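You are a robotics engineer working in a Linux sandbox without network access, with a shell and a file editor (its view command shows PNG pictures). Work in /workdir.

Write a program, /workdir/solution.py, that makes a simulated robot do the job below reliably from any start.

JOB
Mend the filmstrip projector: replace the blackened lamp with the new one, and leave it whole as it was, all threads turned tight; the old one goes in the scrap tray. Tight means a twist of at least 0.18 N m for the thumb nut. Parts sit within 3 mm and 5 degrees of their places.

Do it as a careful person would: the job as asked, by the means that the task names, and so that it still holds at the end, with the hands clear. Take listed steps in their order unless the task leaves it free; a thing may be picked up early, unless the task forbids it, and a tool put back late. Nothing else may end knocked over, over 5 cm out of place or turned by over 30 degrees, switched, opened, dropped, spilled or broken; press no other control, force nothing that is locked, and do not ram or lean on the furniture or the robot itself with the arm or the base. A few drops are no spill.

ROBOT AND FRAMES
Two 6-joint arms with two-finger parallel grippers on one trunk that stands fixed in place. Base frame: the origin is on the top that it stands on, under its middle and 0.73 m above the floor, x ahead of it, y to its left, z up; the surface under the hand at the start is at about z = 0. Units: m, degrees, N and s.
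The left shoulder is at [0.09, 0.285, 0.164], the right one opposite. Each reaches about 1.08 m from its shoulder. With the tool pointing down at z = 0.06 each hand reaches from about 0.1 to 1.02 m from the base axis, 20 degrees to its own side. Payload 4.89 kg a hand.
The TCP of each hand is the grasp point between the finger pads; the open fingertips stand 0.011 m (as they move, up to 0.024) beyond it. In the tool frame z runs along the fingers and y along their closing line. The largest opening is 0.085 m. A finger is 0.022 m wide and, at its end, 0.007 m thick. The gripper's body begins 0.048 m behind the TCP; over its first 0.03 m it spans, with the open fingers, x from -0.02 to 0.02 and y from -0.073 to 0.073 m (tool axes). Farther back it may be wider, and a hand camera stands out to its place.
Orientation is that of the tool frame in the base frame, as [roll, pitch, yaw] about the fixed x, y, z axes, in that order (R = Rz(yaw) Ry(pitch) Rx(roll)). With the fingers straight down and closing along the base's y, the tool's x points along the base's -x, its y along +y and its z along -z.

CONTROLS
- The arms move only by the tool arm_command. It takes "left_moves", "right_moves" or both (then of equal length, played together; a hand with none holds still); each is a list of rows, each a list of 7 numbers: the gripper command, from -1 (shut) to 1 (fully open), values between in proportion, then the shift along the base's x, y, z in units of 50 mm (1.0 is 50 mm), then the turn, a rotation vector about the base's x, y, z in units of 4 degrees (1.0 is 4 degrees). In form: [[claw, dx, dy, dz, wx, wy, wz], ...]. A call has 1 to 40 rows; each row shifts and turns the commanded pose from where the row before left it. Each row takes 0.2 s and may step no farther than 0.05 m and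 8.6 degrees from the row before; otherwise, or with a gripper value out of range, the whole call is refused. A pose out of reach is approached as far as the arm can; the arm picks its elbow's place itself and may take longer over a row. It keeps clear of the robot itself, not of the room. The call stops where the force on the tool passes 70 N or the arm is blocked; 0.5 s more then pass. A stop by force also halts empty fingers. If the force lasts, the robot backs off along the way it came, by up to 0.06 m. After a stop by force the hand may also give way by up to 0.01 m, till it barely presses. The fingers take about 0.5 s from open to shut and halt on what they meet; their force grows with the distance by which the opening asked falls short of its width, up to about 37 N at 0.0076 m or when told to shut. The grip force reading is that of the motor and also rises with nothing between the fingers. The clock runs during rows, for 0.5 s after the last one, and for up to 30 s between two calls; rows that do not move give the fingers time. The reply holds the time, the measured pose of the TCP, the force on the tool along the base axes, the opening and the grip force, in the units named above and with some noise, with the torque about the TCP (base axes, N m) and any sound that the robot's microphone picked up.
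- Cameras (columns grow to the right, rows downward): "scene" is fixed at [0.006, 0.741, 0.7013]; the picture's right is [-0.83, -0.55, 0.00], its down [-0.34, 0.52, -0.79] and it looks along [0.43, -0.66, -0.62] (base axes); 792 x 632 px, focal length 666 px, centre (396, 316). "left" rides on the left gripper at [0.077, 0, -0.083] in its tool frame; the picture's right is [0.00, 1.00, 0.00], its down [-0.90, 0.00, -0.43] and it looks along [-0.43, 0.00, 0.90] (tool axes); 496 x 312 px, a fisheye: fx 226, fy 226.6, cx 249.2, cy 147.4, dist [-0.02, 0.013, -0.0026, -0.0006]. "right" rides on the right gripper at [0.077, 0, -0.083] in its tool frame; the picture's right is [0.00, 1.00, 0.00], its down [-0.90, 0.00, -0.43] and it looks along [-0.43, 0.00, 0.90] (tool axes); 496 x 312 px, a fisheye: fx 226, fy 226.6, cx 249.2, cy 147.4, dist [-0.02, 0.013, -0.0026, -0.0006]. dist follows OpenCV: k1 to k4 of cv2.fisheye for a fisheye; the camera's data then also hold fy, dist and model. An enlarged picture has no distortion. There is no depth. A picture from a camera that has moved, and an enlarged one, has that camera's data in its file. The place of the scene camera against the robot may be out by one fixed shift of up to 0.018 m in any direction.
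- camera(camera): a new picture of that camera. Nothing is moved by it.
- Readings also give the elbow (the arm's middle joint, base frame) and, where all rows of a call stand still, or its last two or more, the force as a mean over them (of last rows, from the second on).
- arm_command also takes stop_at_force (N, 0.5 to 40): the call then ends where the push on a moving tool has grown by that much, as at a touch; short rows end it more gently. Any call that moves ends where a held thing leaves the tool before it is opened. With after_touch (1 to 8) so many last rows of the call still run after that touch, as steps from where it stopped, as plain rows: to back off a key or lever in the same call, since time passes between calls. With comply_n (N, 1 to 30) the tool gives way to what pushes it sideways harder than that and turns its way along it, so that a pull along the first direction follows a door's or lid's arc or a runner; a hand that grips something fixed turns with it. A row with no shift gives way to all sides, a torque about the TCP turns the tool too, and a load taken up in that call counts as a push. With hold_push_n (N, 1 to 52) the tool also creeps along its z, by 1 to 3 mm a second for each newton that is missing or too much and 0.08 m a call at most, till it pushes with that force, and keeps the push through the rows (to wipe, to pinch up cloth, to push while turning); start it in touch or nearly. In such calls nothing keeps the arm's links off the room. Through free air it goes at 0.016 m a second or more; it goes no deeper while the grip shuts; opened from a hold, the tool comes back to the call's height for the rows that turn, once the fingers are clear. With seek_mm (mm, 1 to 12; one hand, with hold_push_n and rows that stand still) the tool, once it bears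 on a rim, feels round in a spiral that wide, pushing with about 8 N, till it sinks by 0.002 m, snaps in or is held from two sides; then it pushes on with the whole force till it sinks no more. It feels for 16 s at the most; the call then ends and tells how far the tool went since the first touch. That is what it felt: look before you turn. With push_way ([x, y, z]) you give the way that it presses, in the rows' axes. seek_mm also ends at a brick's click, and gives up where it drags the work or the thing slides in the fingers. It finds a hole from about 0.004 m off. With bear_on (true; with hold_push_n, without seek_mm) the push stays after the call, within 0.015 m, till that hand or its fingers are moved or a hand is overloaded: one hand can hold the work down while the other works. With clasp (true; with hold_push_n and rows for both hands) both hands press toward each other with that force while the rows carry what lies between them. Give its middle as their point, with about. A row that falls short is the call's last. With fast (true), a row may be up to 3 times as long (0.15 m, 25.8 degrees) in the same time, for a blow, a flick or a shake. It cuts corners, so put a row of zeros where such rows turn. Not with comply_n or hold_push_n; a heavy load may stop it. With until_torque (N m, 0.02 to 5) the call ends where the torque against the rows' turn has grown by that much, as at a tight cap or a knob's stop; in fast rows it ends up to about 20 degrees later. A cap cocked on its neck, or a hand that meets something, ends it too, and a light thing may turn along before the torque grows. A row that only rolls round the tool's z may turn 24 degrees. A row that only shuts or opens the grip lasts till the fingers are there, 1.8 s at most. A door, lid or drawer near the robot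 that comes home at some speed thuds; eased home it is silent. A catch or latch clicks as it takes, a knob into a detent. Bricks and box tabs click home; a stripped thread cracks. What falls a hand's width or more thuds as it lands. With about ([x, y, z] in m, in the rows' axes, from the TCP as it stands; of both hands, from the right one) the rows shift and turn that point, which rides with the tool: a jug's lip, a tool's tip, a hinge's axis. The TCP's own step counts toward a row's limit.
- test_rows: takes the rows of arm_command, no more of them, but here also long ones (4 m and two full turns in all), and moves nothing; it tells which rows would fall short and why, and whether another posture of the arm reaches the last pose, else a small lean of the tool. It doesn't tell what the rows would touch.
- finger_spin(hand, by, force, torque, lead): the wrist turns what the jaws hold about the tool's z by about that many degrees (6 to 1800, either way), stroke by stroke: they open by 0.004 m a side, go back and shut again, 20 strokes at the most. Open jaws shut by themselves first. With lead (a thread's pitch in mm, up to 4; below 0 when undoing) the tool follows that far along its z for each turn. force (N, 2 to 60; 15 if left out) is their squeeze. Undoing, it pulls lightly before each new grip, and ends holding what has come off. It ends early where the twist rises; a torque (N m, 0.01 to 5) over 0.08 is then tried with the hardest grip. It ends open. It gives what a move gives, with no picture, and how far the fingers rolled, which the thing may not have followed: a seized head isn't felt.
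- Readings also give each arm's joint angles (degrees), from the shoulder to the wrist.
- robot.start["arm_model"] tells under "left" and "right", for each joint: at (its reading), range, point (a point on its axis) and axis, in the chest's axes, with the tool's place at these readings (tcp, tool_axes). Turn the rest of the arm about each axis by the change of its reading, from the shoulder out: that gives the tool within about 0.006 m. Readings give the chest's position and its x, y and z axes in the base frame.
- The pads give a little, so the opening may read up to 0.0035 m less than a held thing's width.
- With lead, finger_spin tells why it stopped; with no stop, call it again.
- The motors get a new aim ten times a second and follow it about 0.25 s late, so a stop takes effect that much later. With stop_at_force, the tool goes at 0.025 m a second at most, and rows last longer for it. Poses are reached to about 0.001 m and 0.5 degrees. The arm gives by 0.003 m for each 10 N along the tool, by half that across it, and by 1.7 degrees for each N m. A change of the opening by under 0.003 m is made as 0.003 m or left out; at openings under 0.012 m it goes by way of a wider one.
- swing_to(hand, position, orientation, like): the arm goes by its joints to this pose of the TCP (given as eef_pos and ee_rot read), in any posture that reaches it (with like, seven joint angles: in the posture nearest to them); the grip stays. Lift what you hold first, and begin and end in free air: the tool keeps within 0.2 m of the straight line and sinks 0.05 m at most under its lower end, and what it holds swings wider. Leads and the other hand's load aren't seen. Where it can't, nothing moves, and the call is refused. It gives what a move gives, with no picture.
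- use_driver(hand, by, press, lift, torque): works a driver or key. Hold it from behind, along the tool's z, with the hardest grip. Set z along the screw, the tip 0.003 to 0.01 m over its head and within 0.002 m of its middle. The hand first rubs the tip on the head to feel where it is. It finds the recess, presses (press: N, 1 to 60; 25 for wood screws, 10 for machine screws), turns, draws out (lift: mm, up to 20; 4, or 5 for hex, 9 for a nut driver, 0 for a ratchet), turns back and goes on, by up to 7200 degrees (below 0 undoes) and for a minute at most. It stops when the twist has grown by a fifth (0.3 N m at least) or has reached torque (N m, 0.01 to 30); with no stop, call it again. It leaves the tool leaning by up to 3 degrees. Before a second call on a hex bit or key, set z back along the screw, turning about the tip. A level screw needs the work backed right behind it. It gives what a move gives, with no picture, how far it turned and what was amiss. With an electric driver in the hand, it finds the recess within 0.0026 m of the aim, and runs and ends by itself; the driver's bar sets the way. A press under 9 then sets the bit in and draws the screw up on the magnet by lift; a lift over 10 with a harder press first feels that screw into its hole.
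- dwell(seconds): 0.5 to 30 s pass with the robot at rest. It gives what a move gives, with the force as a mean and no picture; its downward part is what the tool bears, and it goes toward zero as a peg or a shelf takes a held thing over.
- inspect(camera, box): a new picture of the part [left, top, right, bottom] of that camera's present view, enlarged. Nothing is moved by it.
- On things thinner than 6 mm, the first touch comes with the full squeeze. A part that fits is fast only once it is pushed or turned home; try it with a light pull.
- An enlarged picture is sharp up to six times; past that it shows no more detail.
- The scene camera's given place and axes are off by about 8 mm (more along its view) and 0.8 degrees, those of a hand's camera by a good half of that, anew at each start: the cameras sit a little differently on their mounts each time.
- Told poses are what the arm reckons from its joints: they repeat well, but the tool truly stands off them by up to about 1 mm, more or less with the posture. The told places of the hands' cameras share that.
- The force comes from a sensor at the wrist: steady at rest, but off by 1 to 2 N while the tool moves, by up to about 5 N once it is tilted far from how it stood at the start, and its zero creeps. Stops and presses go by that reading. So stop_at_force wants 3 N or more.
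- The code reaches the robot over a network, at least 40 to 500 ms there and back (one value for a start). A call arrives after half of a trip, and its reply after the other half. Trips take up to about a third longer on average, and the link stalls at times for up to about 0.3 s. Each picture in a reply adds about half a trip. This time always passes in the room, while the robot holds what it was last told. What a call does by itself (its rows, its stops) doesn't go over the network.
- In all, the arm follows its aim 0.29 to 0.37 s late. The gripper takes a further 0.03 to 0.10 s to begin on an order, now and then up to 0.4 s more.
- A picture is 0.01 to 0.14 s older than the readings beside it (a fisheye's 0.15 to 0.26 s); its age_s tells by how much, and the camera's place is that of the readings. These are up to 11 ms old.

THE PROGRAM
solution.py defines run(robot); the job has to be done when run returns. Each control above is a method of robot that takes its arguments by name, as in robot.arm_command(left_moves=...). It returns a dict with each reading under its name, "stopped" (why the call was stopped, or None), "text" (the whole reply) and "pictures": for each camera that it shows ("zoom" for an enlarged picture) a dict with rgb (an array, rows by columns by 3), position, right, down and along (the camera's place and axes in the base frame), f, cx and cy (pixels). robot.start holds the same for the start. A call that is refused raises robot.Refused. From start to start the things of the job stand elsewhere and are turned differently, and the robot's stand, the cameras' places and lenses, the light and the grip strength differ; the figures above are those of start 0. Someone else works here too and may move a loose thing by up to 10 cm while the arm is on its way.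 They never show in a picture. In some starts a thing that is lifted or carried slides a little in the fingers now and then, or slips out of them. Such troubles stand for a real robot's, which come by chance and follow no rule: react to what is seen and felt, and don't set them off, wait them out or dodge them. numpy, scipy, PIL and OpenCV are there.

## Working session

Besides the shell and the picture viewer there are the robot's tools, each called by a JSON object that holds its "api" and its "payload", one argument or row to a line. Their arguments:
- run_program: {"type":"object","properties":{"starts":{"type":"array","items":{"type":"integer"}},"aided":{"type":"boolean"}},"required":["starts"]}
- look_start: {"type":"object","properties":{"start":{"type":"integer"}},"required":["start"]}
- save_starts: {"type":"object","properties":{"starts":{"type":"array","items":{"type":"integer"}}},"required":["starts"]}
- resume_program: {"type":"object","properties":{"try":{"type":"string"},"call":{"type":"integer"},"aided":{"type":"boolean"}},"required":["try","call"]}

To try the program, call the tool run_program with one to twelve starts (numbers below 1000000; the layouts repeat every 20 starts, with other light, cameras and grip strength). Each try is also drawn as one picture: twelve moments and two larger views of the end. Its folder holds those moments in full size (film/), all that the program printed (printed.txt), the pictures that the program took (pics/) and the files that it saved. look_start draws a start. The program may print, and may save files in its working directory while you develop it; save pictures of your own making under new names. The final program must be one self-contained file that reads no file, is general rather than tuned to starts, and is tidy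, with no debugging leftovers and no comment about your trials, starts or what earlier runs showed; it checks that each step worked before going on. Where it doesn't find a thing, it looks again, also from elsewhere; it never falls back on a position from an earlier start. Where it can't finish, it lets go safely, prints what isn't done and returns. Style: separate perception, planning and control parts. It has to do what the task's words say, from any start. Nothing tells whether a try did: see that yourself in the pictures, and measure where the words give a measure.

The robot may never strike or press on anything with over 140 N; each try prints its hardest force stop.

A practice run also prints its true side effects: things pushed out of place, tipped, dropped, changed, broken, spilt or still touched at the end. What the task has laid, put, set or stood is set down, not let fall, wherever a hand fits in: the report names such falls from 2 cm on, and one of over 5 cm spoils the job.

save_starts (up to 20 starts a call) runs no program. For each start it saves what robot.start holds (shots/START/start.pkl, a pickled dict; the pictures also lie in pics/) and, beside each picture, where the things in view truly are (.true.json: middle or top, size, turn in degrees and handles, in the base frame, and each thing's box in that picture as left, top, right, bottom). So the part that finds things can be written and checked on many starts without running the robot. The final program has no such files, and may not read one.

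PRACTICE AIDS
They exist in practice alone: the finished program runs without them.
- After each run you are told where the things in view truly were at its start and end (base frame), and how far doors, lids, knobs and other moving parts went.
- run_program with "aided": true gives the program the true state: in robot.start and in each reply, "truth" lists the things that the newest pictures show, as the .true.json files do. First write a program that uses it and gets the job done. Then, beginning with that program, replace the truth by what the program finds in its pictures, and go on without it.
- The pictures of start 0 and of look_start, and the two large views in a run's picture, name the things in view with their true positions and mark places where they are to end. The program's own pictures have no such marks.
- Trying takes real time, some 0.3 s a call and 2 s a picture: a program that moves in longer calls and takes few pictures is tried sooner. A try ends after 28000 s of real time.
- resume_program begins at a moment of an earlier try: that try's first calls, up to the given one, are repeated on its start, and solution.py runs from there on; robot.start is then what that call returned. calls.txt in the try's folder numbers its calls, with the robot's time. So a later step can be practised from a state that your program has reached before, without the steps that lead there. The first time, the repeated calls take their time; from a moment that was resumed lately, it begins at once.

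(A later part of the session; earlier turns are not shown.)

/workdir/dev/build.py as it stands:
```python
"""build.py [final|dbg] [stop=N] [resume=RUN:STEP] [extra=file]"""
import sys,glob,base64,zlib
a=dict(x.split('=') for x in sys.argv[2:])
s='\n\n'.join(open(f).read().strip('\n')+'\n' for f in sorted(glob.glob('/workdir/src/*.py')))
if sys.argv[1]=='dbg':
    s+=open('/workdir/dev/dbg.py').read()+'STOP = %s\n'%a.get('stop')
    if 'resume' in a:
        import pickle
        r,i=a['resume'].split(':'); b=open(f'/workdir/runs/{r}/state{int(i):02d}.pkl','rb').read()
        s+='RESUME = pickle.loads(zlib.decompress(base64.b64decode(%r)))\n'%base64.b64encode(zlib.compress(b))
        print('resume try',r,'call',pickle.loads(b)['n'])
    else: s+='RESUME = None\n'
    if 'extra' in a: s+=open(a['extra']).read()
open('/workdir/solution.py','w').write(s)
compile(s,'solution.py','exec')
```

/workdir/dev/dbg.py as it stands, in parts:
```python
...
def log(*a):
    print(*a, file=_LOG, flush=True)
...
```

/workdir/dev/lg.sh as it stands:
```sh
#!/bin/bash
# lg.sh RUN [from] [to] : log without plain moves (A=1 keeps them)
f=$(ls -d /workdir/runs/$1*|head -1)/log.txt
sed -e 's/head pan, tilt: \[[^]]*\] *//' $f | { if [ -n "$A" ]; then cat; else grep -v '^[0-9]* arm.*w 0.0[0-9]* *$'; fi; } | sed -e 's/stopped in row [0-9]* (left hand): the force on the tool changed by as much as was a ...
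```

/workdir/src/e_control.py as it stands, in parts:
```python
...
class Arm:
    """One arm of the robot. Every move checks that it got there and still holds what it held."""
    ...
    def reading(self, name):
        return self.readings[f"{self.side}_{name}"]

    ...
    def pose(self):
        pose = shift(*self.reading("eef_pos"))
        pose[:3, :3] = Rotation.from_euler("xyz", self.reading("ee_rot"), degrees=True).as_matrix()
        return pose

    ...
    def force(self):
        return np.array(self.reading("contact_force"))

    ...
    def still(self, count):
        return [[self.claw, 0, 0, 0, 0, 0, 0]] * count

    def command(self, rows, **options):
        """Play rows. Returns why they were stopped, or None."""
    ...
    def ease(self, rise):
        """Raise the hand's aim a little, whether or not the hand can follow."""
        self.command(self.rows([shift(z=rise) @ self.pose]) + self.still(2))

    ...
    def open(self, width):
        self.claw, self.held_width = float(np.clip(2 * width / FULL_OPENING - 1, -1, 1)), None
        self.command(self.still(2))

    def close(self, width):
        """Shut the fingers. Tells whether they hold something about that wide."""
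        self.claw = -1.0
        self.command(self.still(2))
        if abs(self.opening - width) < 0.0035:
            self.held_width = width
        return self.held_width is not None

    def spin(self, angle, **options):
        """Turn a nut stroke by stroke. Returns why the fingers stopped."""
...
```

```bash
cd /workdir && cp -r src /tmp/src_v2 && grep -n "fin " runs/021_start5/log.txt | head -3 >/dev/null; A=1 W=420 dev/lg.sh 021_start5 | awk '/== 5 /,/== 7 /' | head -70
```

```text
== 5 take the first nut off after call 112 cpu 11
114 arm 137.1 l [0.1457,-0.1044,0.0965] [-179.6,37.2,119.8] F [0.2,0.4,0.3] w 0.0456 
115 arm 141.0 l [0.2876,0.1195,0.2157] [-179.9,-0.2,180.0] F [0.6,0.7,0.1] w 0.0456 
   measure 117 projector True sup 0.46 (330.1 119.4 -0.0) yaw -0.6 tilt 0.0 moved [ 0.5 -0.3  0. ] ERR [-0.5 -0.6 -0. ] -90.0 tilt 0 0.3s
   measure 118 first nut True sup 0.60 (287.6 120.0 134.0) yaw 0.2 tilt 0.0 moved [-0.5  0.2  0. ] ERR [-0.4  0.  -0. ] -90.0 tilt 0 0.1s
119 arm 143.3 l [0.2877,0.1207,0.1958] [-179.9,-0.2,179.5] F [0.0,0.1,0.4] w 0.0456 
120 arm 145.8 l [0.2879,0.1198,0.161] [179.9,0.2,179.4] F [0.1,0.9,0.8] w 0.0456 f6
121 fin 214.0 l [0.2874,0.12,0.1624] [179.8,0.3,-60.6] F [0.1,0.3,-0.4] w 0.041 {'by': -1800,'force': 30,'lead': np.float64(-1.0)} fingers rolled: -840.0 strokes: 6
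   measure 122 first nut True sup 0.54 (287.0 120.5 135.6) yaw -0.3 tilt 0.0 moved [-0.6  0.5  0. ] ERR [-1.   0.5 -0.4] 31.0 tilt 0 0.1s
123 arm 215.6 l [0.2874,0.12,0.1624] [179.8,0.3,-60.5] F [0.3,0.3,-0.2] w 0.041 
124 fin 279.6 l [0.2872,0.1199,0.164] [179.9,0.0,-60.9] F [0.7,0.7,-0.3] w 0.041 {'by': -1800,'force': 30,'lead': np.float64(-1.0)} fingers rolled: -720.0 strokes: 5
   measure 125 first nut True sup 0.56 (286.9 120.7 137.2) yaw -8.0 tilt 0.0 moved [-0.1  0.2  0.1] ERR [-0.1  0.7 -0.8] 30.0 tilt 0 0.1s
126 arm 281.2 l [0.287,0.1212,0.1641] [179.9,0.0,-60.9] F [0.6,0.5,0.1] w 0.041 
127 fin 346.1 l [0.2867,0.1193,0.1663] [180.0,0.2,-61.6] F [0.1,0.8,0.6] w 0.041 {'by': -1800,'force': 30,'lead': np.float64(-1.0)} fingers rolled: -720.0 strokes: 5
   measure 128 first nut True sup 0.61 (286.4 120.0 139.5) yaw -11.1 tilt 0.0 moved [-0.5 -0.7  0. ] ERR [-0.6  0.  -0.5] 30.0 tilt 0 0.1s
129 arm 347.8 l [0.2867,0.1193,0.1663] [180.0,0.2,-61.6] F [-0.1,1.0,0.4] w 0.041 
130 fin 396.0 l [0.2865,0.1193,0.1667] [179.7,0.3,175.1] F [0.7,0.4,0.1] w 0.041 {'by': -1800,'force': 30,'lead': np.float64(-1.0)} fingers rolled: -197.0 strokes: 5 stopped: it turns too hard,or the strokes slip,at about 0.46 N m
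   measure 131 first nut True sup 0.61 (286.5 119.5 139.9) yaw -8.5 tilt 0.0 moved [ 0.  -0.5  0. ] ERR [-0.5 -0.5 -0.1] 32.0 tilt 0 0.1s
132 arm 397.6 l [0.2866,0.1194,0.1667] [-179.6,0.0,175.1] F [0.0,0.0,0.4] w 0.041 
133 fin 435.8 l [0.2864,0.1198,0.1671] [-179.6,-0.2,147.8] F [0.1,0.2,-0.6] w 0.0402 {'by': -1800,'force': 30,'lead': np.float64(-1.0)} fingers rolled: -122.0 strokes: 5 stopped: it turns too hard,or the strokes slip,at about 0.46 N m
   measure 134 first nut True sup 0.61 (286.3 119.5 140.3) yaw -8.5 tilt 0.0 moved [-0.1  0.  -0. ] ERR [-0.7 -0.4  0.3] 28.0 tilt 0 0.1s
135 arm 437.6 l [0.2863,0.1197,0.1671] [180.0,0.2,147.8] F [-0.1,0.3,0.3] w 0.0402 
136 fin 476.4 l [0.2861,0.1196,0.1673] [180.0,0.5,174.3] F [0.4,0.5,0.0] w 0.041 {'by': -1800,'force': 30,'lead': np.float64(-1.0)} fingers rolled: -167.0 strokes: 5 stopped: it turns too hard,or the strokes slip,at about 0.45 N m
   measure 137 first nut True sup 0.64 (285.8 119.6 140.4) yaw -7.5 tilt 0.0 moved [-0.6  0.  -0. ] ERR [-0.2 -0.4  0.4] 32.0 tilt 0 0.1s
138 arm 478.0 l [0.2852,0.1194,0.1674] [-179.8,0.0,174.3] F [0.9,0.4,0.2] w 0.041 
139 fin 541.8 l [0.2858,0.1195,0.1688] [-179.9,0.2,149.4] F [0.7,0.2,-0.2] w 0.0402 {'by': -1800,'force': 30,'lead': np.float64(-1.0)} fingers rolled: -303.0 strokes: 8 stopped: it turns too hard,or the strokes slip,at about 0.47 N m
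   measure 140 first nut False sup 0.24 (284.3 120.2 142.0) yaw -12.3 tilt 0.0 moved [-1.5  0.7 -0. ] ERR [-1.7  0.2  2. ] 28.0 tilt 0 0.1s
!! FAIL Lost the projector and the first nut could not be seen in place ['remove','unscrew','centre_on','locate']
141 arm 543.4 l [0.2858,0.1194,0.1688] [-179.9,0.2,149.4] F [0.4,0.1,0.1] w 0.0519 
142 arm 545.8 l [0.2859,0.1194,0.2242] [-179.9,0.2,149.4] F [0.2,0.3,-0.6] w 0.0519 
144 arm 549.2 l [0.3702,0.0001,0.3596] [179.9,-20.0,-179.8] F [0.7,0.8,0.3] w 0.0519 
147 arm 551.9 l [0.329,0.0642,0.3008] [-179.9,-14.9,179.8] F [1.0,0.2,0.2] w 0.0519 
   find projector True [(149,0,0.66)] ('(326.7 120.6 -0.8) yaw 0.7 tilt 0.1','ERR [-1.6  0.5 -0.8] -89.0 tilt 0') 1.2s
151 arm 555.9 l [0.285,0.1199,0.2501] [179.9,-0.2,179.8] F [0.3,-0.1,-0.2] w 0.0519 
   measure 152 projector True sup 0.52 (327.1 120.6 -0.5) yaw 0.8 tilt 0.1 moved [ 0.4 -0.   0.2] ERR [-1.   0.5 -0.6] -89.0 tilt 0 0.3s
   finds_seated 153 first nut True [(0,0.26),(0,0.73),(0,0.73),(0,0.73),(0,0.73),(0,0.26)] ('(285.4 119.7 140.7) yaw 0.8 tilt 0.3','ERR [-0.6 -0.4  0.7] 28.0 tilt 0') 0.1s
155 arm 558.1 l [0.285,0.1199,0.2501] [-180.0,-0.2,179.8] F [0.6,-0.6,0.2] w 0.0449 
156 arm 559.7 l [0.2849,0.1199,0.2501] [179.9,0.2,-178.8] F [0.9,0.1,0.2] w 0.0449 
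158 arm 561.2 l [0.2859,0.1191,0.2224] [179.9,0.2,-179.3] F [0.6,0.2,0.6] w 0.0449 
   measure 159 projector True sup 0.45 (328.4 119.6 -0.5) yaw 0.1 tilt 0.1 moved [ 1.3 -1.   0.1] ERR [-0.5 -0.5 -0.6] -89.0 tilt 0 0.3s
   measure 160 first nut True sup 0.59 (285.4 119.7 140.7) yaw 4.3 tilt 0.3 moved [-1.2  0.5 -0. ] ERR [-0.6 -0.3  0.7] 28.0 tilt 0 0.1s
161 arm 563.3 l [0.2852,0.1199,0.2022] [-180.0,-0.3,-179.9] F [0.4,0.8,0.1] w 0.0449 
162 arm 565.8 l [0.2851,0.1199,0.1673] [179.8,0.1,-179.8] F [0.2,0.3,0.2] w 0.0449 f6
163 fin 604.0 l [0.2855,0.1209,0.1681] [179.7,0.3,176.5] F [0.5,0.1,0.0] w 0.041 {'by': -1800,'force': 30,'lead': np.float64(-1.0)} fingers rolled: -137.0 strokes: 5 stopped: it turns too hard,or the strokes slip,at about 0.46 N m
   measure 164 first nut True sup 0.45 (284.5 119.6 141.3) yaw -0.8 tilt 0.3 moved [-0.9 -0.1 -0. ] ERR [-1.5 -0.5  1.3] 32.0 tilt 0 0.1s
165 arm 605.7 l [0.2839,0.1187,0.1681] [179.8,-0.2,176.5] F [0.2,0.4,0.0] w 0.041 
166 fin 643.2 l [0.2847,0.1197,0.168] [180.0,0.0,150.1] F [-0.6,0.5,-0.2] w 0.041 {'by': -1800,'force': 30,'lead': np.float64(-1.0)} fingers rolled: -122.0 strokes: 5 stopped: it turns too hard,or the strokes slip,at about 0.45 N m
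   measure 167 first nut True sup 0.49 (284.5 119.9 141.2) yaw 4.7 tilt 0.3 moved [ 0.   0.3 -0. ] ERR [-1.5 -0.2  1.2] 29.0 tilt 0 0.1s
168 arm 644.8 l [0.2847,0.1197,0.168] [180.0,0.0,150.1] F [-0.5,0.2,-0.1] w 0.041 
169 fin 684.6 l [0.2852,0.1195,0.1687] [179.9,-0.1,176.4] F [0.5,-0.4,-0.1] w 0.041 {'by': -1800,'force': 30,'lead': np.float64(-1.0)} fingers rolled: -167.0 strokes: 5 stopped: it turns too hard,or the strokes slip,at about 0.47 N m
   measure 170 first nut False sup 0.36 (284.3 119.4 141.9) yaw -0.9 tilt 0.3 moved [-0.3 -0.5 -0. ] ERR [-0.7 -0.6  1.9] 32.0 tilt 0 0.1s
!! FAIL Lost the projector and the first nut could not be seen in place ['remove','unscrew','centre_on','locate']
171 arm 686.1 l [0.2852,0.1195,0.1686] [179.9,-0.1,176.4] F [0.7,-0.1,-0.1] w 0.0526 
172 arm 688.5 l [0.285,0.1194,0.2239] [179.9,-0.1,176.4] F [-0.2,0.0,-0.3] w 0.0526 
174 arm 691.9 l [0.3704,-0.0004,0.3595] [180.0,-19.9,179.9] F [0.2,0.5,-0.4] w 0.0526 
177 arm 694.5 l [0.3282,0.0646,0.3006] [-179.8,-15.1,179.9] F [1.4,0.6,0.7] w 0.0526 
   find projector True [(179,0,0.66)] ('(326.0 120.5 -1.0) yaw 0.9 tilt 0.1','ERR [-1.   0.4 -1.1] -89.0 tilt 0') 1.2s
181 arm 698.5 l [0.2839,0.1196,0.2499] [179.6,0.0,-179.7] F [0.0,-0.2,0.3] w 0.0526 
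   measure 182 projector True sup 0.52 (326.6 120.4 -0.8) yaw 1.0 tilt 0.1 moved [ 0.6 -0.1  0.2] ERR [-0.3  0.3 -0.9] -89.0 tilt 0 0.3s
   finds_seated 183 first nut True [(0,0.28),(0,0.73),(0,0.74),(0,0.74),(0,0.74),(0,0.24)] ('(284.8 119.4 140.7) yaw 1.0 tilt 0.3','ERR [-0.1 -0.6  0.7] 32.0 tilt 0') 0.1s
185 arm 700.5 l [0.2839,0.1196,0.2499] [-179.9,0.1,-179.7] F [-0.1,0.1,0.5] w 0.0449 
186 arm 702.0 l [0.285,0.1196,0.25] [179.8,0.0,-179.2] F [0.5,-0.2,-0.1] w 0.0449 
188 arm 703.5 l [0.2854,0.1192,0.2227] [179.7,-0.1,-178.7] F [0.0,-0.1,0.3] w 0.0449 
   measure 189 projector True sup 0.45 (327.8 119.4 -0.7) yaw 0.3 tilt 0.1 moved [ 1.2 -1.   0.1] ERR [ 0.2 -0.7 -0.8] -89.0 tilt 0 0.3s
   measure 190 first nut True sup 0.59 (284.7 119.3 140.7) yaw 4.4 tilt 0.2 moved [-1.2  0.3 -0. ] ERR [-0.2 -0.7  0.7] 32.0 tilt 0 0.1s
191 arm 705.9 l [0.2843,0.1191,0.2021] [179.7,-0.1,-179.8] F [0.7,-0.5,0.6] w 0.0449 
192 arm 708.4 l [0.2851,0.1193,0.1681] [-179.8,0.0,-179.8] F [0.4,-0.5,-0.3] w 0.0449 f6
193 fin 746.4 l [0.2851,0.1196,0.1684] [-179.9,0.2,176.3] F [0.6,-0.1,-0.2] w 0.041 {'by': -1800,'force': 30,'lead': np.float64(-1.0)} fingers rolled: -137.0 strokes: 5 stopped: it turns too hard,or the strokes slip,at about 0.47 N m
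   measure 194 first nut True sup 0.40 (284.1 119.5 141.6) yaw 10.0 tilt 0.2 moved [-0.7  0.1 -0. ] ERR [-0.9 -0.5  1.6] 32.0 tilt 0 0.2s
195 arm 748.0 l [0.2841,0.1194,0.1682] [-179.7,-0.3,176.3] F [0.6,0.3,-0.4] w 0.041 
```

```bash
cd /workdir && for s in 0 1 4 9 11 12 13; do echo "-- $s"; grep " fin " runs/021_start$s/log.txt | sed -e 's/head pan, tilt: \[[^]]*\] *//' | awk '{print}' | grep -- "-1800" | sed -e 's/{.*}//' | cut -c1-330; done
```

```text
-- 0
160 fin 249.3 l [0.2875, 0.1205, 0.1628] [-179.7, 0.6, -60.4] F [0.4, 0.2, 0.1] w 0.0407  fingers rolled: -840.0 strokes: 6
163 fin 327.0 l [0.2876, 0.1199, 0.165] [-179.6, 0.5, -60.6] F [1.1, 1.0, -0.5] w 0.0407  fingers rolled: -900.0 strokes: 6
166 fin 376.4 l [0.2875, 0.1201, 0.1719] [-180.0, 0.2, -60.6] F [0.2, 0.5, -1.1] w 0.0267  fingers rolled: -540.0 strokes: 4 stopped: it has come off its thread and is still held
188 fin 484.9 l [0.3716, 0.1204, 0.1637] [-179.9, 0.4, -49.9] F [0.2, 0.3, -0.1] w 0.0407  fingers rolled: -851.0 strokes: 7
191 fin 549.8 l [0.3711, 0.1208, 0.1653] [-179.5, 0.0, -50.0] F [1.1, 0.2, -0.2] w 0.0407  fingers rolled: -720.0 strokes: 5
194 fin 611.1 l [0.3721, 0.1198, 0.1715] [-179.5, 0.3, -50.8] F [0.0, 0.7, -0.7] w 0.0267  fingers rolled: -720.0 strokes: 5 stopped: it has come off its thread and is still held
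-- 1
89 fin 179.8 l [0.2877, 0.1198, 0.1637] [-179.8, 0.3, -60.3] F [-0.2, -0.6, -0.6] w 0.0407  fingers rolled: -840.0 strokes: 6
92 fin 245.1 l [0.2872, 0.1201, 0.1656] [-179.6, 0.0, -60.7] F [-0.4, -0.4, -0.4] w 0.0407  fingers rolled: -720.0 strokes: 5
95 fin 308.0 l [0.2876, 0.1198, 0.1722] [-179.5, 0.6, -61.0] F [-0.6, -0.3, -1.2] w 0.0267  fingers rolled: -720.0 strokes: 5 stopped: it has come off its thread and is still held
117 fin 403.0 l [0.3712, 0.1197, 0.1629] [-179.4, 0.5, -50.1] F [0.0, 0.5, 0.1] w 0.0407  fingers rolled: -850.0 strokes: 6
120 fin 468.6 l [0.3712, 0.1203, 0.1651] [-179.4, -0.1, -50.8] F [-0.2, 0.2, -0.1] w 0.0407  fingers rolled: -720.0 strokes: 5
123 fin 534.5 l [0.3714, 0.12, 0.1669] [-179.6, -0.1, -50.9] F [-0.9, 0.2, 0.6] w 0.0407  fingers rolled: -720.0 strokes: 5
126 fin 592.5 l [0.3717, 0.1201, 0.1668] [179.9, 0.4, 158.3] F [-0.1, 0.4, -0.2] w 0.0407  fingers rolled: -197.0 strokes: 6 stopped: it turns too hard, or the strokes slip, at about 0.49 N m
129 fin 659.0 l [0.3715, 0.1202, 0.1672] [179.9, -0.2, 163.2] F [0.1, 0.1, 0.6] w 0.0407  fingers rolled: -365.0 strokes: 7
132 fin 702.2 l [0.3719, 0.1201, 0.1738] [179.9, -0.4, -56.9] F [-0.4, 0.3, 0.0] w 0.0265  fingers rolled: -321.0 strokes: 6 stopped: it has come off its thread and is still held
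-- 4
133 fin 221.7 l [0.2874, 0.1203, 0.1635] [-179.5, 0.3, -59.5] F [0.1, -0.2, 0.2] w 0.0409  fingers rolled: -840.0 strokes: 6
136 fin 285.9 l [0.2873, 0.1202, 0.1655] [-179.6, 0.5, -59.7] F [-0.6, -0.2, 0.4] w 0.0409  fingers rolled: -720.0 strokes: 5
139 fin 353.3 l [0.2872, 0.1199, 0.1676] [179.9, 0.0, -59.9] F [0.0, -0.1, 0.3] w 0.0409  fingers rolled: -720.0 strokes: 5
142 fin 410.8 l [0.2869, 0.12, 0.1685] [-179.9, 0.0, 149.2] F [0.2, -0.4, 0.4] w 0.0409  fingers rolled: -197.0 strokes: 6 stopped: it turns too hard, or the strokes slip, at about 0.48 N m
166 fin 515.1 l [0.2864, 0.1201, 0.1677] [-179.9, -0.1, 85.8] F [-0.3, -0.5, 1.1] w 0.0403  fingers rolled: -444.0 strokes: 9
169 fin 526.5 l [0.2866, 0.1199, 0.1733] [-180.0, -0.2, -64.4] F [0.2, -0.2, 0.7] w 0.0261  fingers rolled: -210.0 strokes: 2 stopped: it has come off its thread and is still held
191 fin 621.6 l [0.3711, 0.1203, 0.163] [179.3, -0.1, -59.8] F [-0.1, -0.2, 1.0] w 0.0409  fingers rolled: -840.0 strokes: 6
194 fin 685.8 l [0.3705, 0.1206, 0.1647] [-179.6, 0.2, -49.8] F [-0.1, -0.4, 1.0] w 0.0409  fingers rolled: -730.0 strokes: 5
197 fin 751.3 l [0.3709, 0.1208, 0.1666] [-179.8, 0.7, -50.4] F [0.0, -0.3, 0.9] w 0.0409  fingers rolled: -720.0 strokes: 5
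200 fin 771.0 l [0.3712, 0.1207, 0.1715] [179.5, 0.1, -50.5] F [0.0, -0.8, 0.2] w 0.0267  fingers rolled: -180.0 strokes: 2 stopped: it has come off its thread and is still held
-- 9
115 fin 231.0 l [0.2882, 0.1206, 0.1629] [-179.9, -0.2, -60.3] F [0.5, 0.3, -0.2] w 0.0409  fingers rolled: -841.0 strokes: 7
118 fin 307.4 l [0.2876, 0.1202, 0.1655] [-179.2, -0.4, -60.6] F [0.4, -0.3, 0.1] w 0.0409  fingers rolled: -900.0 strokes: 6
121 fin 353.4 l [0.288, 0.1204, 0.1718] [-179.7, 0.0, -60.9] F [0.1, 0.2, -1.0] w 0.0268  fingers rolled: -540.0 strokes: 4 stopped: it has come off its thread and is still held
143 fin 454.0 l [0.3719, 0.1203, 0.1641] [-179.3, 0.4, -50.8] F [0.3, -0.1, 0.1] w 0.0409  fingers rolled: -851.0 strokes: 7
146 fin 529.3 l [0.3718, 0.1204, 0.167] [-179.0, -0.1, -50.9] F [0.1, 0.3, 0.0] w 0.0409  fingers rolled: -900.0 strokes: 6
149 fin 591.6 l [0.3726, 0.1195, 0.1736] [-179.5, 0.0, -50.9] F [-0.2, 0.5, -0.4] w 0.0268  fingers rolled: -720.0 strokes: 5 stopped: it has come off its thread and is still held
-- 11
124 fin 226.6 l [0.2882, 0.1201, 0.1632] [179.7, -0.4, -60.8] F [0.1, 0.1, 0.2] w 0.0408  fingers rolled: -840.0 strokes: 6
127 fin 292.1 l [0.2876, 0.1201, 0.1654] [-179.3, -0.2, -60.6] F [0.1, 0.4, 0.6] w 0.0408  fingers rolled: -720.0 strokes: 5
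130 fin 354.4 l [0.2874, 0.1203, 0.1723] [-179.6, 0.0, -60.4] F [0.7, 0.2, 0.3] w 0.0269  fingers rolled: -720.0 strokes: 5 stopped: it has come off its thread and is still held
152 fin 450.7 l [0.3718, 0.1206, 0.1634] [179.7, -0.3, -50.2] F [0.2, 0.6, 0.2] w 0.0408  fingers rolled: -850.0 strokes: 6
155 fin 529.0 l [0.3715, 0.1203, 0.1661] [-179.4, 0.1, -50.4] F [0.0, 0.7, 0.7] w 0.0408  fingers rolled: -900.0 strokes: 6
158 fin 577.4 l [0.3718, 0.1206, 0.1731] [-179.5, 0.0, -50.5] F [0.3, 0.3, 0.2] w 0.0269  fingers rolled: -540.0 strokes: 4 stopped: it has come off its thread and is still held
-- 12
145 fin 235.6 l [0.2874, 0.1203, 0.1634] [-179.6, 0.4, -61.9] F [0.1, -0.6, 0.3] w 0.0407  fingers rolled: -840.0 strokes: 6
148 fin 313.0 l [0.2873, 0.1204, 0.1657] [-179.9, 0.5, -61.8] F [-0.1, -0.1, 0.1] w 0.0407  fingers rolled: -900.0 strokes: 6
151 fin 376.0 l [0.2867, 0.1204, 0.1721] [-179.6, -0.2, -62.1] F [0.1, 0.2, 0.0] w 0.0269  fingers rolled: -720.0 strokes: 5 stopped: it has come off its thread and is still held
173 fin 481.1 l [0.3711, 0.1206, 0.1632] [-179.6, 0.5, -59.5] F [0.4, -0.4, 0.3] w 0.0407  fingers rolled: -841.0 strokes: 7
176 fin 545.6 l [0.3714, 0.1203, 0.1653] [-179.7, 0.7, -59.6] F [-0.2, -0.4, 0.3] w 0.0407  fingers rolled: -720.0 strokes: 5
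179 fin 608.8 l [0.3715, 0.1206, 0.1721] [-179.5, 0.3, -59.9] F [-0.1, -0.9, -0.1] w 0.0269  fingers rolled: -720.0 strokes: 5 stopped: it has come off its thread and is still held
-- 13
81 fin 177.1 l [0.2881, 0.1197, 0.1626] [179.4, 0.3, -60.4] F [-0.6, 0.2, 0.5] w 0.0408  fingers rolled: -840.0 strokes: 6
84 fin 251.7 l [0.2875, 0.1197, 0.1648] [-179.5, 0.0, -60.5] F [-1.2, 0.7, -0.2] w 0.0408  fingers rolled: -900.0 strokes: 6
87 fin 314.3 l [0.2873, 0.1201, 0.1715] [-179.8, -0.3, -60.9] F [-1.0, -0.1, -0.3] w 0.0268  fingers rolled: -720.0 strokes: 5 stopped: it has come off its thread and is still held
109 fin 410.1 l [0.3717, 0.1203, 0.1629] [179.6, 0.3, -59.9] F [-0.1, 0.2, 0.5] w 0.0408  fingers rolled: -840.0 strokes: 6
112 fin 485.6 l [0.3709, 0.1205, 0.1657] [-179.2, -0.1, -49.8] F [-0.8, 0.2, 0.4] w 0.0408  fingers rolled: -910.0 strokes: 6
115 fin 531.5 l [0.3714, 0.1208, 0.1712] [-179.5, 0.1, -59.9] F [-0.5, -0.2, -0.1] w 0.0268  fingers rolled: -530.0 strokes: 4 stopped: it has come off its thread and is still held
```

```bash
cd /workdir && cat > dev/x1.py <<'E'

def run(robot):
    arm = Arm(robot, 'left')
    arm.close(0.027)
    z = arm.pose[2, 3]; f = arm.force[2]
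    for i in range(6):
        arm.ease(0.0015)
        if f - arm.force[2] > 8: break
E
python dev/build.py dbg extra=dev/x1.py; sed -n '125,131p' runs/021_start5/calls.txt | cut -c1-150
```

```text
125 279.7 s inspect
126 281.2 s arm_command
127 346.1 s finger_spin
128 346.2 s inspect
129 347.8 s arm_command
130 396.0 s finger_spin
131 396.1 s inspect
```

{"api": "resume_program", "payload": {
  "try": "021_start5",
  "call": 127,
  "aided": true
}}

```text
start 5: the program ran to its end; ended at 356 s after 7 calls; force stops 0; side effects: pj nut0 is still touched; picture: runs/022_start5/film.png
truly, at the start (base frame, m): filmstrip projector middle [0.33, 0.065, 0.075], turned -90.0 degrees; lamp hood middle [0.33, 0.12, 0.082], turned -90.0 degrees; new lamp middle [0.252, -0.188, 0.023], turned 113.0 degrees; thumb nut middle [0.288, 0.12, 0.141], turned -90.0 degrees; thumb nut middle [0.372, 0.12, 0.141], turned -90.0 degrees; scrap tray top [0.392, -0.207, 0.004], turned -101.0 degrees; projector leaflet middle [0.559, 0.129, 0.133], turned -97.0 degrees; scrap tray middle [0.392, -0.207, 0.011], turned -101.0 degrees; lamp holder middle [0.27, -0.161, 0.011], turned -93.0 degrees
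truly, at the end (base frame, m): filmstrip projector middle [0.329, 0.065, 0.075], turned -90.0 degrees; lamp hood middle [0.329, 0.12, 0.082], turned -90.0 degrees; new lamp middle [0.168, -0.144, 0.031], turned 94.0 degrees; thumb nut middle [0.287, 0.12, 0.156], turned 30.0 degrees; thumb nut middle [0.371, 0.12, 0.141], turned -90.0 degrees; scrap tray top [0.392, -0.207, 0.004], turned -101.0 degrees; projector leaflet middle [0.559, 0.129, 0.133], turned -97.0 degrees; lamp holder middle [0.27, -0.161, 0.011], turned -93.0 degrees; scrap tray middle [0.392, -0.207, 0.011], turned -101.0 degrees
```

```bash
cd /workdir; A=1 W=300 dev/lg.sh 022_start5
```

```text
1 arm 347.5 l [0.2868,0.1194,0.1665] [180.0,0.2,-61.6] F [0.1,0.7,0.8] w 0.0269 
2 arm 348.9 l [0.2868,0.1194,0.1665] [180.0,0.2,-61.6] F [0.4,0.3,-3.0] w 0.0269 
3 arm 350.2 l [0.2869,0.1194,0.1689] [180.0,0.2,-61.6] F [0.6,0.3,-0.2] w 0.0269 
4 arm 351.6 l [0.2869,0.1195,0.1703] [180.0,0.2,-61.6] F [0.1,0.2,-0.6] w 0.0269 
5 arm 352.9 l [0.2871,0.1193,0.1717] [180.0,0.2,-61.6] F [-0.1,1.0,-1.3] w 0.0269 
6 arm 354.3 l [0.2873,0.1191,0.1735] [180.0,0.2,-61.6] F [0.6,0.8,-0.8] w 0.0269 
7 arm 355.6 l [0.287,0.1193,0.1751] [180.0,0.2,-61.6] F [0.2,0.5,-0.7] w 0.0269 
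```

{"api": "resume_program", "payload": {
  "try": "021_start5",
  "call": 133,
  "aided": true
}}

```text
start 5: the program ran to its end; ended at 445 s after 7 calls; force stops 0; side effects: pj nut0 is still touched; picture: runs/023_start5/film.png
truly, at the start (base frame, m): filmstrip projector middle [0.33, 0.065, 0.075], turned -90.0 degrees; lamp hood middle [0.33, 0.12, 0.082], turned -90.0 degrees; new lamp middle [0.252, -0.188, 0.023], turned 113.0 degrees; thumb nut middle [0.288, 0.12, 0.141], turned -90.0 degrees; thumb nut middle [0.372, 0.12, 0.141], turned -90.0 degrees; scrap tray top [0.392, -0.207, 0.004], turned -101.0 degrees; projector leaflet middle [0.559, 0.129, 0.133], turned -97.0 degrees; scrap tray middle [0.392, -0.207, 0.011], turned -101.0 degrees; lamp holder middle [0.27, -0.161, 0.011], turned -93.0 degrees
truly, at the end (base frame, m): filmstrip projector middle [0.329, 0.065, 0.075], turned -89.0 degrees; lamp hood middle [0.328, 0.12, 0.082], turned -89.0 degrees; new lamp middle [0.168, -0.144, 0.031], turned 94.0 degrees; thumb nut middle [0.287, 0.12, 0.156], turned 28.0 degrees; thumb nut middle [0.37, 0.12, 0.141], turned -89.0 degrees; scrap tray top [0.392, -0.207, 0.004], turned -101.0 degrees; projector leaflet middle [0.559, 0.129, 0.133], turned -97.0 degrees; lamp holder middle [0.27, -0.161, 0.011], turned -93.0 degrees; scrap tray middle [0.392, -0.207, 0.011], turned -101.0 degrees
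```

{"api": "resume_program", "payload": {
  "try": "021_start5",
  "call": 124,
  "aided": true
}}

```text
start 5: the program ran to its end; ended at 284 s after 3 calls; force stops 0; side effects: pj nut0 is still touched; picture: runs/024_start5/film.png
truly, at the start (base frame, m): filmstrip projector middle [0.33, 0.065, 0.075], turned -90.0 degrees; lamp hood middle [0.33, 0.12, 0.082], turned -90.0 degrees; new lamp middle [0.252, -0.188, 0.023], turned 113.0 degrees; thumb nut middle [0.288, 0.12, 0.141], turned -90.0 degrees; thumb nut middle [0.372, 0.12, 0.141], turned -90.0 degrees; scrap tray top [0.392, -0.207, 0.004], turned -101.0 degrees; projector leaflet middle [0.559, 0.129, 0.133], turned -97.0 degrees; scrap tray middle [0.392, -0.207, 0.011], turned -101.0 degrees; lamp holder middle [0.27, -0.161, 0.011], turned -93.0 degrees
truly, at the end (base frame, m): filmstrip projector middle [0.33, 0.065, 0.075], turned -90.0 degrees; lamp hood middle [0.329, 0.12, 0.082], turned -90.0 degrees; new lamp middle [0.168, -0.144, 0.031], turned 94.0 degrees; thumb nut middle [0.287, 0.12, 0.145], turned 30.0 degrees; thumb nut middle [0.371, 0.12, 0.141], turned -90.0 degrees; scrap tray top [0.392, -0.207, 0.004], turned -101.0 degrees; projector leaflet middle [0.559, 0.129, 0.133], turned -97.0 degrees; lamp holder middle [0.27, -0.161, 0.011], turned -93.0 degrees; scrap tray middle [0.392, -0.207, 0.011], turned -101.0 degrees
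```

```bash
cd /workdir && A=1 W=300 dev/lg.sh 023_start5; A=1 W=300 dev/lg.sh 024_start5;  for s in 0 1 9 13; do echo "-- $s"; grep " fin " runs/021_start$s/log.txt | sed -e 's/head pan, tilt: \[[^]]*\] *//' | grep -v -- "-1800" | sed -e 's/{.*}//' | cut -c1-230; done
```

```text
1 arm 437.1 l [0.2865,0.1196,0.1675] [-179.6,-0.2,147.8] F [-0.1,0.3,0.3] w 0.0269 
2 arm 438.5 l [0.2865,0.1196,0.1675] [-179.6,-0.2,147.8] F [0.2,0.2,-3.4] w 0.0269 
3 arm 439.8 l [0.2864,0.1197,0.1697] [-179.6,-0.2,147.8] F [0.8,0.8,-1.2] w 0.0269 
4 arm 441.2 l [0.2863,0.1198,0.1716] [-179.6,-0.2,147.8] F [0.1,0.4,-0.9] w 0.0269 
5 arm 442.6 l [0.2864,0.1195,0.1732] [-179.6,-0.2,147.8] F [0.0,0.2,-0.9] w 0.0269 
6 arm 444.0 l [0.2863,0.1196,0.1748] [-179.6,-0.2,147.8] F [0.7,0.1,-1.2] w 0.0269 
7 arm 445.3 l [0.2862,0.1196,0.1759] [-179.6,-0.2,147.8] F [0.7,0.3,-1.0] w 0.0269 
1 arm 280.9 l [0.2873,0.1198,0.1643] [179.9,0.0,-60.9] F [0.3,0.2,0.5] w 0.0269 
2 arm 282.3 l [0.2873,0.1198,0.1644] [179.9,0.0,-60.9] F [1.0,0.2,-3.0] w 0.0269 
3 arm 283.6 l [0.2873,0.1198,0.1644] [179.9,0.0,-60.9] F [1.2,-0.5,-9.8] w 0.0269 
-- 0
462 fin 1085.2 l [0.2876, 0.1204, 0.1621] [179.4, -0.5, 0.2] F [-0.1, 0.5, 0.3] w 0.04  fingers rolled: 1080.0 strokes: 7
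465 fin 1150.4 l [0.2874, 0.1208, 0.1594] [179.5, -0.6, -0.4] F [-0.1, 0.4, 0.9] w 0.0392  fingers rolled: 900.0 strokes: 6
468 fin 1186.5 l [0.2872, 0.1205, 0.1578] [179.9, -0.4, 162.7] F [-0.3, 0.9, 0.4] w 0.0388  fingers rolled: 181.0 strokes: 4 stopped: the twist at the wrist rose to the torque asked for
494 fin 1290.7 l [0.371, 0.1204, 0.1618] [-178.7, 0.4, 0.2] F [-0.1, 0.7, 0.7] w 0.0405  fingers rolled: 1080.0 strokes: 7
497 fin 1355.0 l [0.3711, 0.1206, 0.1592] [-179.7, -0.3, -0.1] F [-0.1, 1.1, 0.2] w 0.04  fingers rolled: 900.0 strokes: 6
500 fin 1382.5 l [0.371, 0.1208, 0.1584] [180.0, -0.1, 57.9] F [-0.4, 0.9, 0.2] w 0.0392  fingers rolled: 129.0 strokes: 3 stopped: the twist at the wrist rose to the torque asked for
-- 1
442 fin 1209.0 l [0.2861, 0.1218, 0.1621] [-179.9, -0.1, -0.4] F [0.4, 0.6, 0.1] w 0.0407  fingers rolled: 1080.0 strokes: 7
445 fin 1273.6 l [0.2859, 0.1222, 0.1592] [179.5, -0.5, 0.1] F [0.4, 0.6, 0.5] w 0.0407  fingers rolled: 900.0 strokes: 6
448 fin 1310.4 l [0.2864, 0.1218, 0.1579] [179.9, -0.2, 151.0] F [0.0, 0.3, 0.4] w 0.04  fingers rolled: 181.0 strokes: 4 stopped: the twist at the wrist rose to the torque asked for
474 fin 1409.9 l [0.3703, 0.1223, 0.1636] [-179.8, -0.4, 0.0] F [0.5, 0.6, -0.2] w 0.0405  fingers rolled: 1080.0 strokes: 7
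477 fin 1475.3 l [0.3706, 0.1227, 0.1604] [-179.8, -0.4, 0.2] F [0.6, 1.1, 0.3] w 0.0405  fingers rolled: 900.0 strokes: 6
480 fin 1510.9 l [0.3703, 0.1226, 0.1581] [-179.9, -0.1, 153.6] F [1.0, 0.8, 0.1] w 0.04  fingers rolled: 201.0 strokes: 4 stopped: the twist at the wrist rose to the torque asked for
-- 9
380 fin 976.4 l [0.288, 0.1204, 0.1634] [-179.9, -0.3, -0.9] F [-0.1, 0.7, -0.1] w 0.0409  fingers rolled: 1080.0 strokes: 7
383 fin 1039.0 l [0.2877, 0.1203, 0.1599] [-179.7, -0.1, -1.0] F [0.2, 0.9, -0.4] w 0.0403  fingers rolled: 900.0 strokes: 6
386 fin 1074.7 l [0.2874, 0.1206, 0.1583] [180.0, 0.1, 146.5] F [-0.1, 1.5, -0.2] w 0.04  fingers rolled: 204.0 strokes: 4 stopped: the twist at the wrist rose to the torque asked for
412 fin 1172.8 l [0.3706, 0.1206, 0.1624] [-178.9, 0.4, -0.4] F [0.4, 0.7, -0.7] w 0.0403  fingers rolled: 1080.0 strokes: 7
415 fin 1236.0 l [0.3719, 0.1221, 0.1606] [-179.6, 0.4, -0.6] F [-0.1, 0.7, -0.4] w 0.0403  fingers rolled: 900.0 strokes: 6
418 fin 1272.2 l [0.3713, 0.1211, 0.1594] [-179.9, 0.3, 151.0] F [0.1, 1.2, -0.3] w 0.04  fingers rolled: 194.0 strokes: 4 stopped: the twist at the wrist rose to the torque asked for
-- 13
356 fin 983.6 l [0.2853, 0.1218, 0.1605] [179.1, -0.1, -0.4] F [-1.4, -0.4, -0.1] w 0.0393  fingers rolled: 1080.0 strokes: 7
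359 fin 1045.9 l [0.2854, 0.1221, 0.1593] [179.3, 0.0, -0.1] F [-0.7, -0.1, 0.5] w 0.0393  fingers rolled: 900.0 strokes: 6
362 fin 1081.3 l [0.2853, 0.1217, 0.158] [179.8, 0.1, 158.8] F [-0.8, 0.1, 0.7] w 0.0393  fingers rolled: 182.0 strokes: 4 stopped: the twist at the wrist rose to the torque asked for
388 fin 1181.5 l [0.369, 0.1216, 0.1629] [-180.0, -0.1, 0.6] F [-0.9, -0.2, 0.4] w 0.0393  fingers rolled: 1080.0 strokes: 7
391 fin 1244.8 l [0.3696, 0.1213, 0.1618] [-179.5, 0.8, 0.5] F [-0.7, -0.6, 0.6] w 0.0393  fingers rolled: 900.0 strokes: 6
394 fin 1279.2 l [0.3685, 0.1218, 0.1607] [179.8, 0.2, 158.0] F [-0.9, -0.4, 0.6] w 0.0393  fingers rolled: 182.0 strokes: 4 stopped: the twist at the wrist rose to the torque asked for
```

```bash
cd /workdir
cat > dev/x1.py <<'E'

def run(robot):
    arm = Arm(robot, 'left')
    def nuts():
        t = robot.camera(camera='left')['truth']
        return [(x['name'][:9], x.get('yaw'), x['centre']) for x in t if 'centre' in x and ('nut' in x['name'] or 'filmstrip' in x['name'])]
    log(nuts())
    arm.close(0.027)
    log('T', arm.reading('torque'))
    for i in range(30):
        arm.command([[-1, 0, 0, 0, 0, 0, -0.25]] + arm.still(3))
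        log('T', arm.reading('torque'), nuts())
        if abs(arm.reading('torque')[2]) > 0.42: break
    arm.open(0.045)
E
python dev/build.py dbg extra=dev/x1.py
```

```text
(no output)
```

{"api": "resume_program", "payload": {
  "try": "021_start0",
  "call": 468,
  "aided": true
}}

```text
start 0: the program ran to its end; ended at 1254 s after 63 calls; force stops 0; side effects: none; picture: runs/025_start0/film.png
truly, at the start (base frame, m): filmstrip projector middle [0.33, 0.065, 0.075], turned -90.0 degrees; lamp hood middle [0.33, 0.12, 0.082], turned -90.0 degrees; new lamp middle [0.183, -0.203, 0.013], turned 166.0 degrees; thumb nut middle [0.288, 0.12, 0.141], turned -90.0 degrees; thumb nut middle [0.372, 0.12, 0.141], turned -90.0 degrees; scrap tray top [0.42, -0.152, 0.004], turned -117.0 degrees; projector leaflet middle [0.556, 0.167, 0.133], turned -94.0 degrees; scrap tray middle [0.42, -0.152, 0.011], turned -117.0 degrees; lamp holder middle [0.268, -0.16, 0.011], turned -83.0 degrees
truly, at the end (base frame, m): filmstrip projector middle [0.329, 0.066, 0.075], turned -90.0 degrees; lamp hood middle [0.329, 0.121, 0.082], turned -90.0 degrees; thumb nut middle [0.287, 0.12, 0.141], turned -148.0 degrees; thumb nut middle [0.375, 0.207, 0.007], turned 176.0 degrees; blackened lamp middle [0.423, -0.154, 0.035], turned -90.0 degrees; scrap tray top [0.42, -0.152, 0.004], turned -117.0 degrees; projector leaflet middle [0.556, 0.167, 0.133], turned -94.0 degrees; lamp holder middle [0.268, -0.16, 0.011], turned -83.0 degrees; scrap tray middle [0.42, -0.152, 0.011], turned -117.0 degrees
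```

```bash
cd /workdir; grep "^T" runs/025_start0/log.txt | cut -c1-170 | head -32; grep " arm " runs/025_start0/log.txt | awk 'NR%5==1' | cut -c1-120
```

```text
T [0.06, -0.1, -0.03]
T [-0.08, -0.09, 0.22] [('filmstrip', -90.0, [0.329, 0.066, 0.075]), ('thumb nut', -122.0, [0.287, 0.12, 0.141]), ('thumb nut', 176.0, [0.375, 0.207, 0.007])]
T [0.01, -0.18, 0.14] [('filmstrip', -90.0, [0.329, 0.066, 0.075]), ('thumb nut', -123.0, [0.287, 0.12, 0.141]), ('thumb nut', 176.0, [0.375, 0.207, 0.007])]
T [-0.12, -0.06, 0.29] [('filmstrip', -90.0, [0.329, 0.066, 0.075]), ('thumb nut', -123.0, [0.287, 0.12, 0.141]), ('thumb nut', 176.0, [0.375, 0.207, 0.007])]
T [-0.13, -0.04, 0.31] [('filmstrip', -90.0, [0.329, 0.066, 0.075]), ('thumb nut', -123.0, [0.287, 0.12, 0.141]), ('thumb nut', 176.0, [0.375, 0.207, 0.007])]
T [-0.27, 0.08, 0.28] [('filmstrip', -90.0, [0.329, 0.066, 0.075]), ('thumb nut', -124.0, [0.287, 0.12, 0.141]), ('thumb nut', 176.0, [0.375, 0.207, 0.007])]
T [-0.19, 0.02, 0.32] [('filmstrip', -90.0, [0.329, 0.066, 0.075]), ('thumb nut', -124.0, [0.287, 0.12, 0.141]), ('thumb nut', 176.0, [0.375, 0.207, 0.007])]
T [-0.24, 0.08, 0.31] [('filmstrip', -90.0, [0.329, 0.066, 0.075]), ('thumb nut', -125.0, [0.287, 0.12, 0.141]), ('thumb nut', 176.0, [0.375, 0.207, 0.007])]
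T [-0.27, 0.17, 0.03] [('filmstrip', -90.0, [0.329, 0.066, 0.075]), ('thumb nut', -126.0, [0.287, 0.12, 0.141]), ('thumb nut', 176.0, [0.375, 0.207, 0.007])]
T [0.04, -0.08, 0.11] [('filmstrip', -90.0, [0.329, 0.066, 0.075]), ('thumb nut', -127.0, [0.287, 0.12, 0.141]), ('thumb nut', 176.0, [0.375, 0.207, 0.007])]
T [0.05, -0.11, -0.02] [('filmstrip', -90.0, [0.329, 0.066, 0.075]), ('thumb nut', -128.0, [0.287, 0.12, 0.141]), ('thumb nut', 176.0, [0.375, 0.207, 0.007])]
T [0.04, -0.19, -0.01] [('filmstrip', -90.0, [0.329, 0.066, 0.075]), ('thumb nut', -129.0, [0.287, 0.12, 0.141]), ('thumb nut', 176.0, [0.375, 0.207, 0.007])]
T [-0.03, -0.1, -0.03] [('filmstrip', -90.0, [0.329, 0.066, 0.075]), ('thumb nut', -131.0, [0.287, 0.12, 0.141]), ('thumb nut', 176.0, [0.375, 0.207, 0.007])]
T [-0.24, 0.07, 0.2] [('filmstrip', -90.0, [0.329, 0.066, 0.075]), ('thumb nut', -132.0, [0.287, 0.12, 0.141]), ('thumb nut', 176.0, [0.375, 0.207, 0.007])]
T [-0.04, -0.18, -0.07] [('filmstrip', -90.0, [0.329, 0.066, 0.075]), ('thumb nut', -133.0, [0.287, 0.12, 0.141]), ('thumb nut', 176.0, [0.375, 0.207, 0.007])]
T [-0.3, 0.07, 0.13] [('filmstrip', -90.0, [0.329, 0.066, 0.075]), ('thumb nut', -134.0, [0.287, 0.12, 0.141]), ('thumb nut', 176.0, [0.375, 0.207, 0.007])]
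T [-0.04, -0.22, -0.06] [('filmstrip', -90.0, [0.329, 0.066, 0.075]), ('thumb nut', -135.0, [0.287, 0.12, 0.141]), ('thumb nut', 176.0, [0.375, 0.207, 0.007])]
T [0.06, -0.2, 0.13] [('filmstrip', -90.0, [0.329, 0.066, 0.075]), ('thumb nut', -136.0, [0.287, 0.12, 0.141]), ('thumb nut', 176.0, [0.375, 0.207, 0.007])]
T [-0.05, 0.0, -0.04] [('filmstrip', -90.0, [0.329, 0.066, 0.075]), ('thumb nut', -137.0, [0.287, 0.12, 0.141]), ('thumb nut', 176.0, [0.375, 0.207, 0.007])]
T [-0.28, 0.14, 0.2] [('filmstrip', -90.0, [0.329, 0.066, 0.075]), ('thumb nut', -138.0, [0.287, 0.12, 0.141]), ('thumb nut', 176.0, [0.375, 0.207, 0.007])]
T [-0.21, 0.02, 0.22] [('filmstrip', -90.0, [0.329, 0.066, 0.075]), ('thumb nut', -139.0, [0.287, 0.12, 0.141]), ('thumb nut', 176.0, [0.375, 0.207, 0.007])]
T [-0.19, 0.04, -0.01] [('filmstrip', -90.0, [0.329, 0.066, 0.075]), ('thumb nut', -140.0, [0.287, 0.12, 0.141]), ('thumb nut', 176.0, [0.375, 0.207, 0.007])]
T [-0.23, 0.09, -0.02] [('filmstrip', -90.0, [0.329, 0.066, 0.075]), ('thumb nut', -141.0, [0.287, 0.12, 0.141]), ('thumb nut', 176.0, [0.375, 0.207, 0.007])]
T [0.02, -0.23, 0.09] [('filmstrip', -90.0, [0.329, 0.066, 0.075]), ('thumb nut', -142.0, [0.287, 0.12, 0.141]), ('thumb nut', 176.0, [0.375, 0.207, 0.007])]
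T [-0.23, 0.0, 0.03] [('filmstrip', -90.0, [0.329, 0.066, 0.075]), ('thumb nut', -143.0, [0.287, 0.12, 0.141]), ('thumb nut', 176.0, [0.375, 0.207, 0.007])]
T [-0.04, 0.09, 0.24] [('filmstrip', -90.0, [0.329, 0.066, 0.075]), ('thumb nut', -144.0, [0.287, 0.12, 0.141]), ('thumb nut', 176.0, [0.375, 0.207, 0.007])]
T [0.11, -0.2, 0.03] [('filmstrip', -90.0, [0.329, 0.066, 0.075]), ('thumb nut', -145.0, [0.287, 0.12, 0.141]), ('thumb nut', 176.0, [0.375, 0.207, 0.007])]
T [0.08, -0.2, 0.07] [('filmstrip', -90.0, [0.329, 0.066, 0.075]), ('thumb nut', -145.0, [0.287, 0.12, 0.141]), ('thumb nut', 176.0, [0.375, 0.207, 0.007])]
T [0.01, -0.11, 0.11] [('filmstrip', -90.0, [0.329, 0.066, 0.075]), ('thumb nut', -146.0, [0.287, 0.12, 0.141]), ('thumb nut', 176.0, [0.375, 0.207, 0.007])]
T [-0.28, 0.23, 0.22] [('filmstrip', -90.0, [0.329, 0.066, 0.075]), ('thumb nut', -148.0, [0.287, 0.12, 0.141]), ('thumb nut', 176.0, [0.375, 0.207, 0.007])]
T [-0.08, -0.26, 0.11] [('filmstrip', -90.0, [0.329, 0.066, 0.075]), ('thumb nut', -148.0, [0.287, 0.12, 0.141]), ('thumb nut', 176.0, [0.375, 0.207, 0.007])]
1 arm 1188.6 l [0.287, 0.1206, 0.158] [179.9, -0.4, 162.7] F [-1.3, 1.2, 2.1] w 0.026 
6 arm 1198.9 l [0.287, 0.1205, 0.1578] [179.8, -0.4, 158.2] F [-0.3, 1.2, 1.5] w 0.0265 
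11 arm 1209.9 l [0.287, 0.1205, 0.1576] [-180.0, -0.4, 153.2] F [-0.6, 0.8, 0.7] w 0.0265 
16 arm 1220.4 l [0.287, 0.1205, 0.1575] [-180.0, -0.3, 148.1] F [-0.8, 1.4, 0.7] w 0.0265 
21 arm 1231.0 l [0.287, 0.1205, 0.1575] [-180.0, -0.2, 143.2] F [-0.7, 2.0, 1.8] w 0.0265 
26 arm 1241.6 l [0.287, 0.1205, 0.1575] [-180.0, -0.1, 138.0] F [-0.2, 0.6, 1.1] w 0.0265 
31 arm 1252.2 l [0.287, 0.1205, 0.1575] [179.9, -0.3, 133.2] F [-0.6, 0.8, 0.4] w 0.0265 
```

```bash
cd /workdir && grep -c heard runs/025_start0/log.txt
cat > dev/x1.py <<'E'

def run(robot):
    arm = Arm(robot, 'left')
    def nuts():
        t = robot.camera(camera='left')['truth']
        return [(x.get('yaw'), x['centre']) for x in t if 'centre' in x and ('nut' in x['name'] or 'filmstrip' in x['name'])][:2]
    log('N', nuts())
    arm.spin(-200); log('N', nuts())
    for tq in (0.09, 0.14, 0.18, 0.22, 0.27, 0.27, 0.33):
        arm.spin(360, torque=tq); log('N', tq, nuts())
    arm.spin(-200); log('N', nuts())
    for tq in (0.27, 0.27, 0.33, 0.40):
        arm.spin(360, torque=tq); log('N', tq, nuts())
E
python dev/build.py dbg extra=dev/x1.py
```

```text
0
```

{"api": "resume_program", "payload": {
  "try": "021_start5",
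  "call": 120,
  "aided": true
}}

```text
start 5: the program ran to its end; ended at 365 s after 27 calls; force stops 0; side effects: none; picture: runs/026_start5/film.png
truly, at the start (base frame, m): filmstrip projector middle [0.33, 0.065, 0.075], turned -90.0 degrees; lamp hood middle [0.33, 0.12, 0.082], turned -90.0 degrees; new lamp middle [0.252, -0.188, 0.023], turned 113.0 degrees; thumb nut middle [0.288, 0.12, 0.141], turned -90.0 degrees; thumb nut middle [0.372, 0.12, 0.141], turned -90.0 degrees; scrap tray top [0.392, -0.207, 0.004], turned -101.0 degrees; projector leaflet middle [0.559, 0.129, 0.133], turned -97.0 degrees; scrap tray middle [0.392, -0.207, 0.011], turned -101.0 degrees; lamp holder middle [0.27, -0.161, 0.011], turned -93.0 degrees
truly, at the end (base frame, m): filmstrip projector middle [0.328, 0.066, 0.075], turned -90.0 degrees; lamp hood middle [0.328, 0.121, 0.082], turned -90.0 degrees; new lamp middle [0.168, -0.144, 0.031], turned 94.0 degrees; thumb nut middle [0.286, 0.121, 0.141], turned -110.0 degrees; thumb nut middle [0.37, 0.121, 0.141], turned -90.0 degrees; scrap tray top [0.392, -0.207, 0.004], turned -101.0 degrees; projector leaflet middle [0.559, 0.129, 0.133], turned -97.0 degrees; lamp holder middle [0.27, -0.161, 0.011], turned -93.0 degrees; scrap tray middle [0.392, -0.207, 0.011], turned -101.0 degrees
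```

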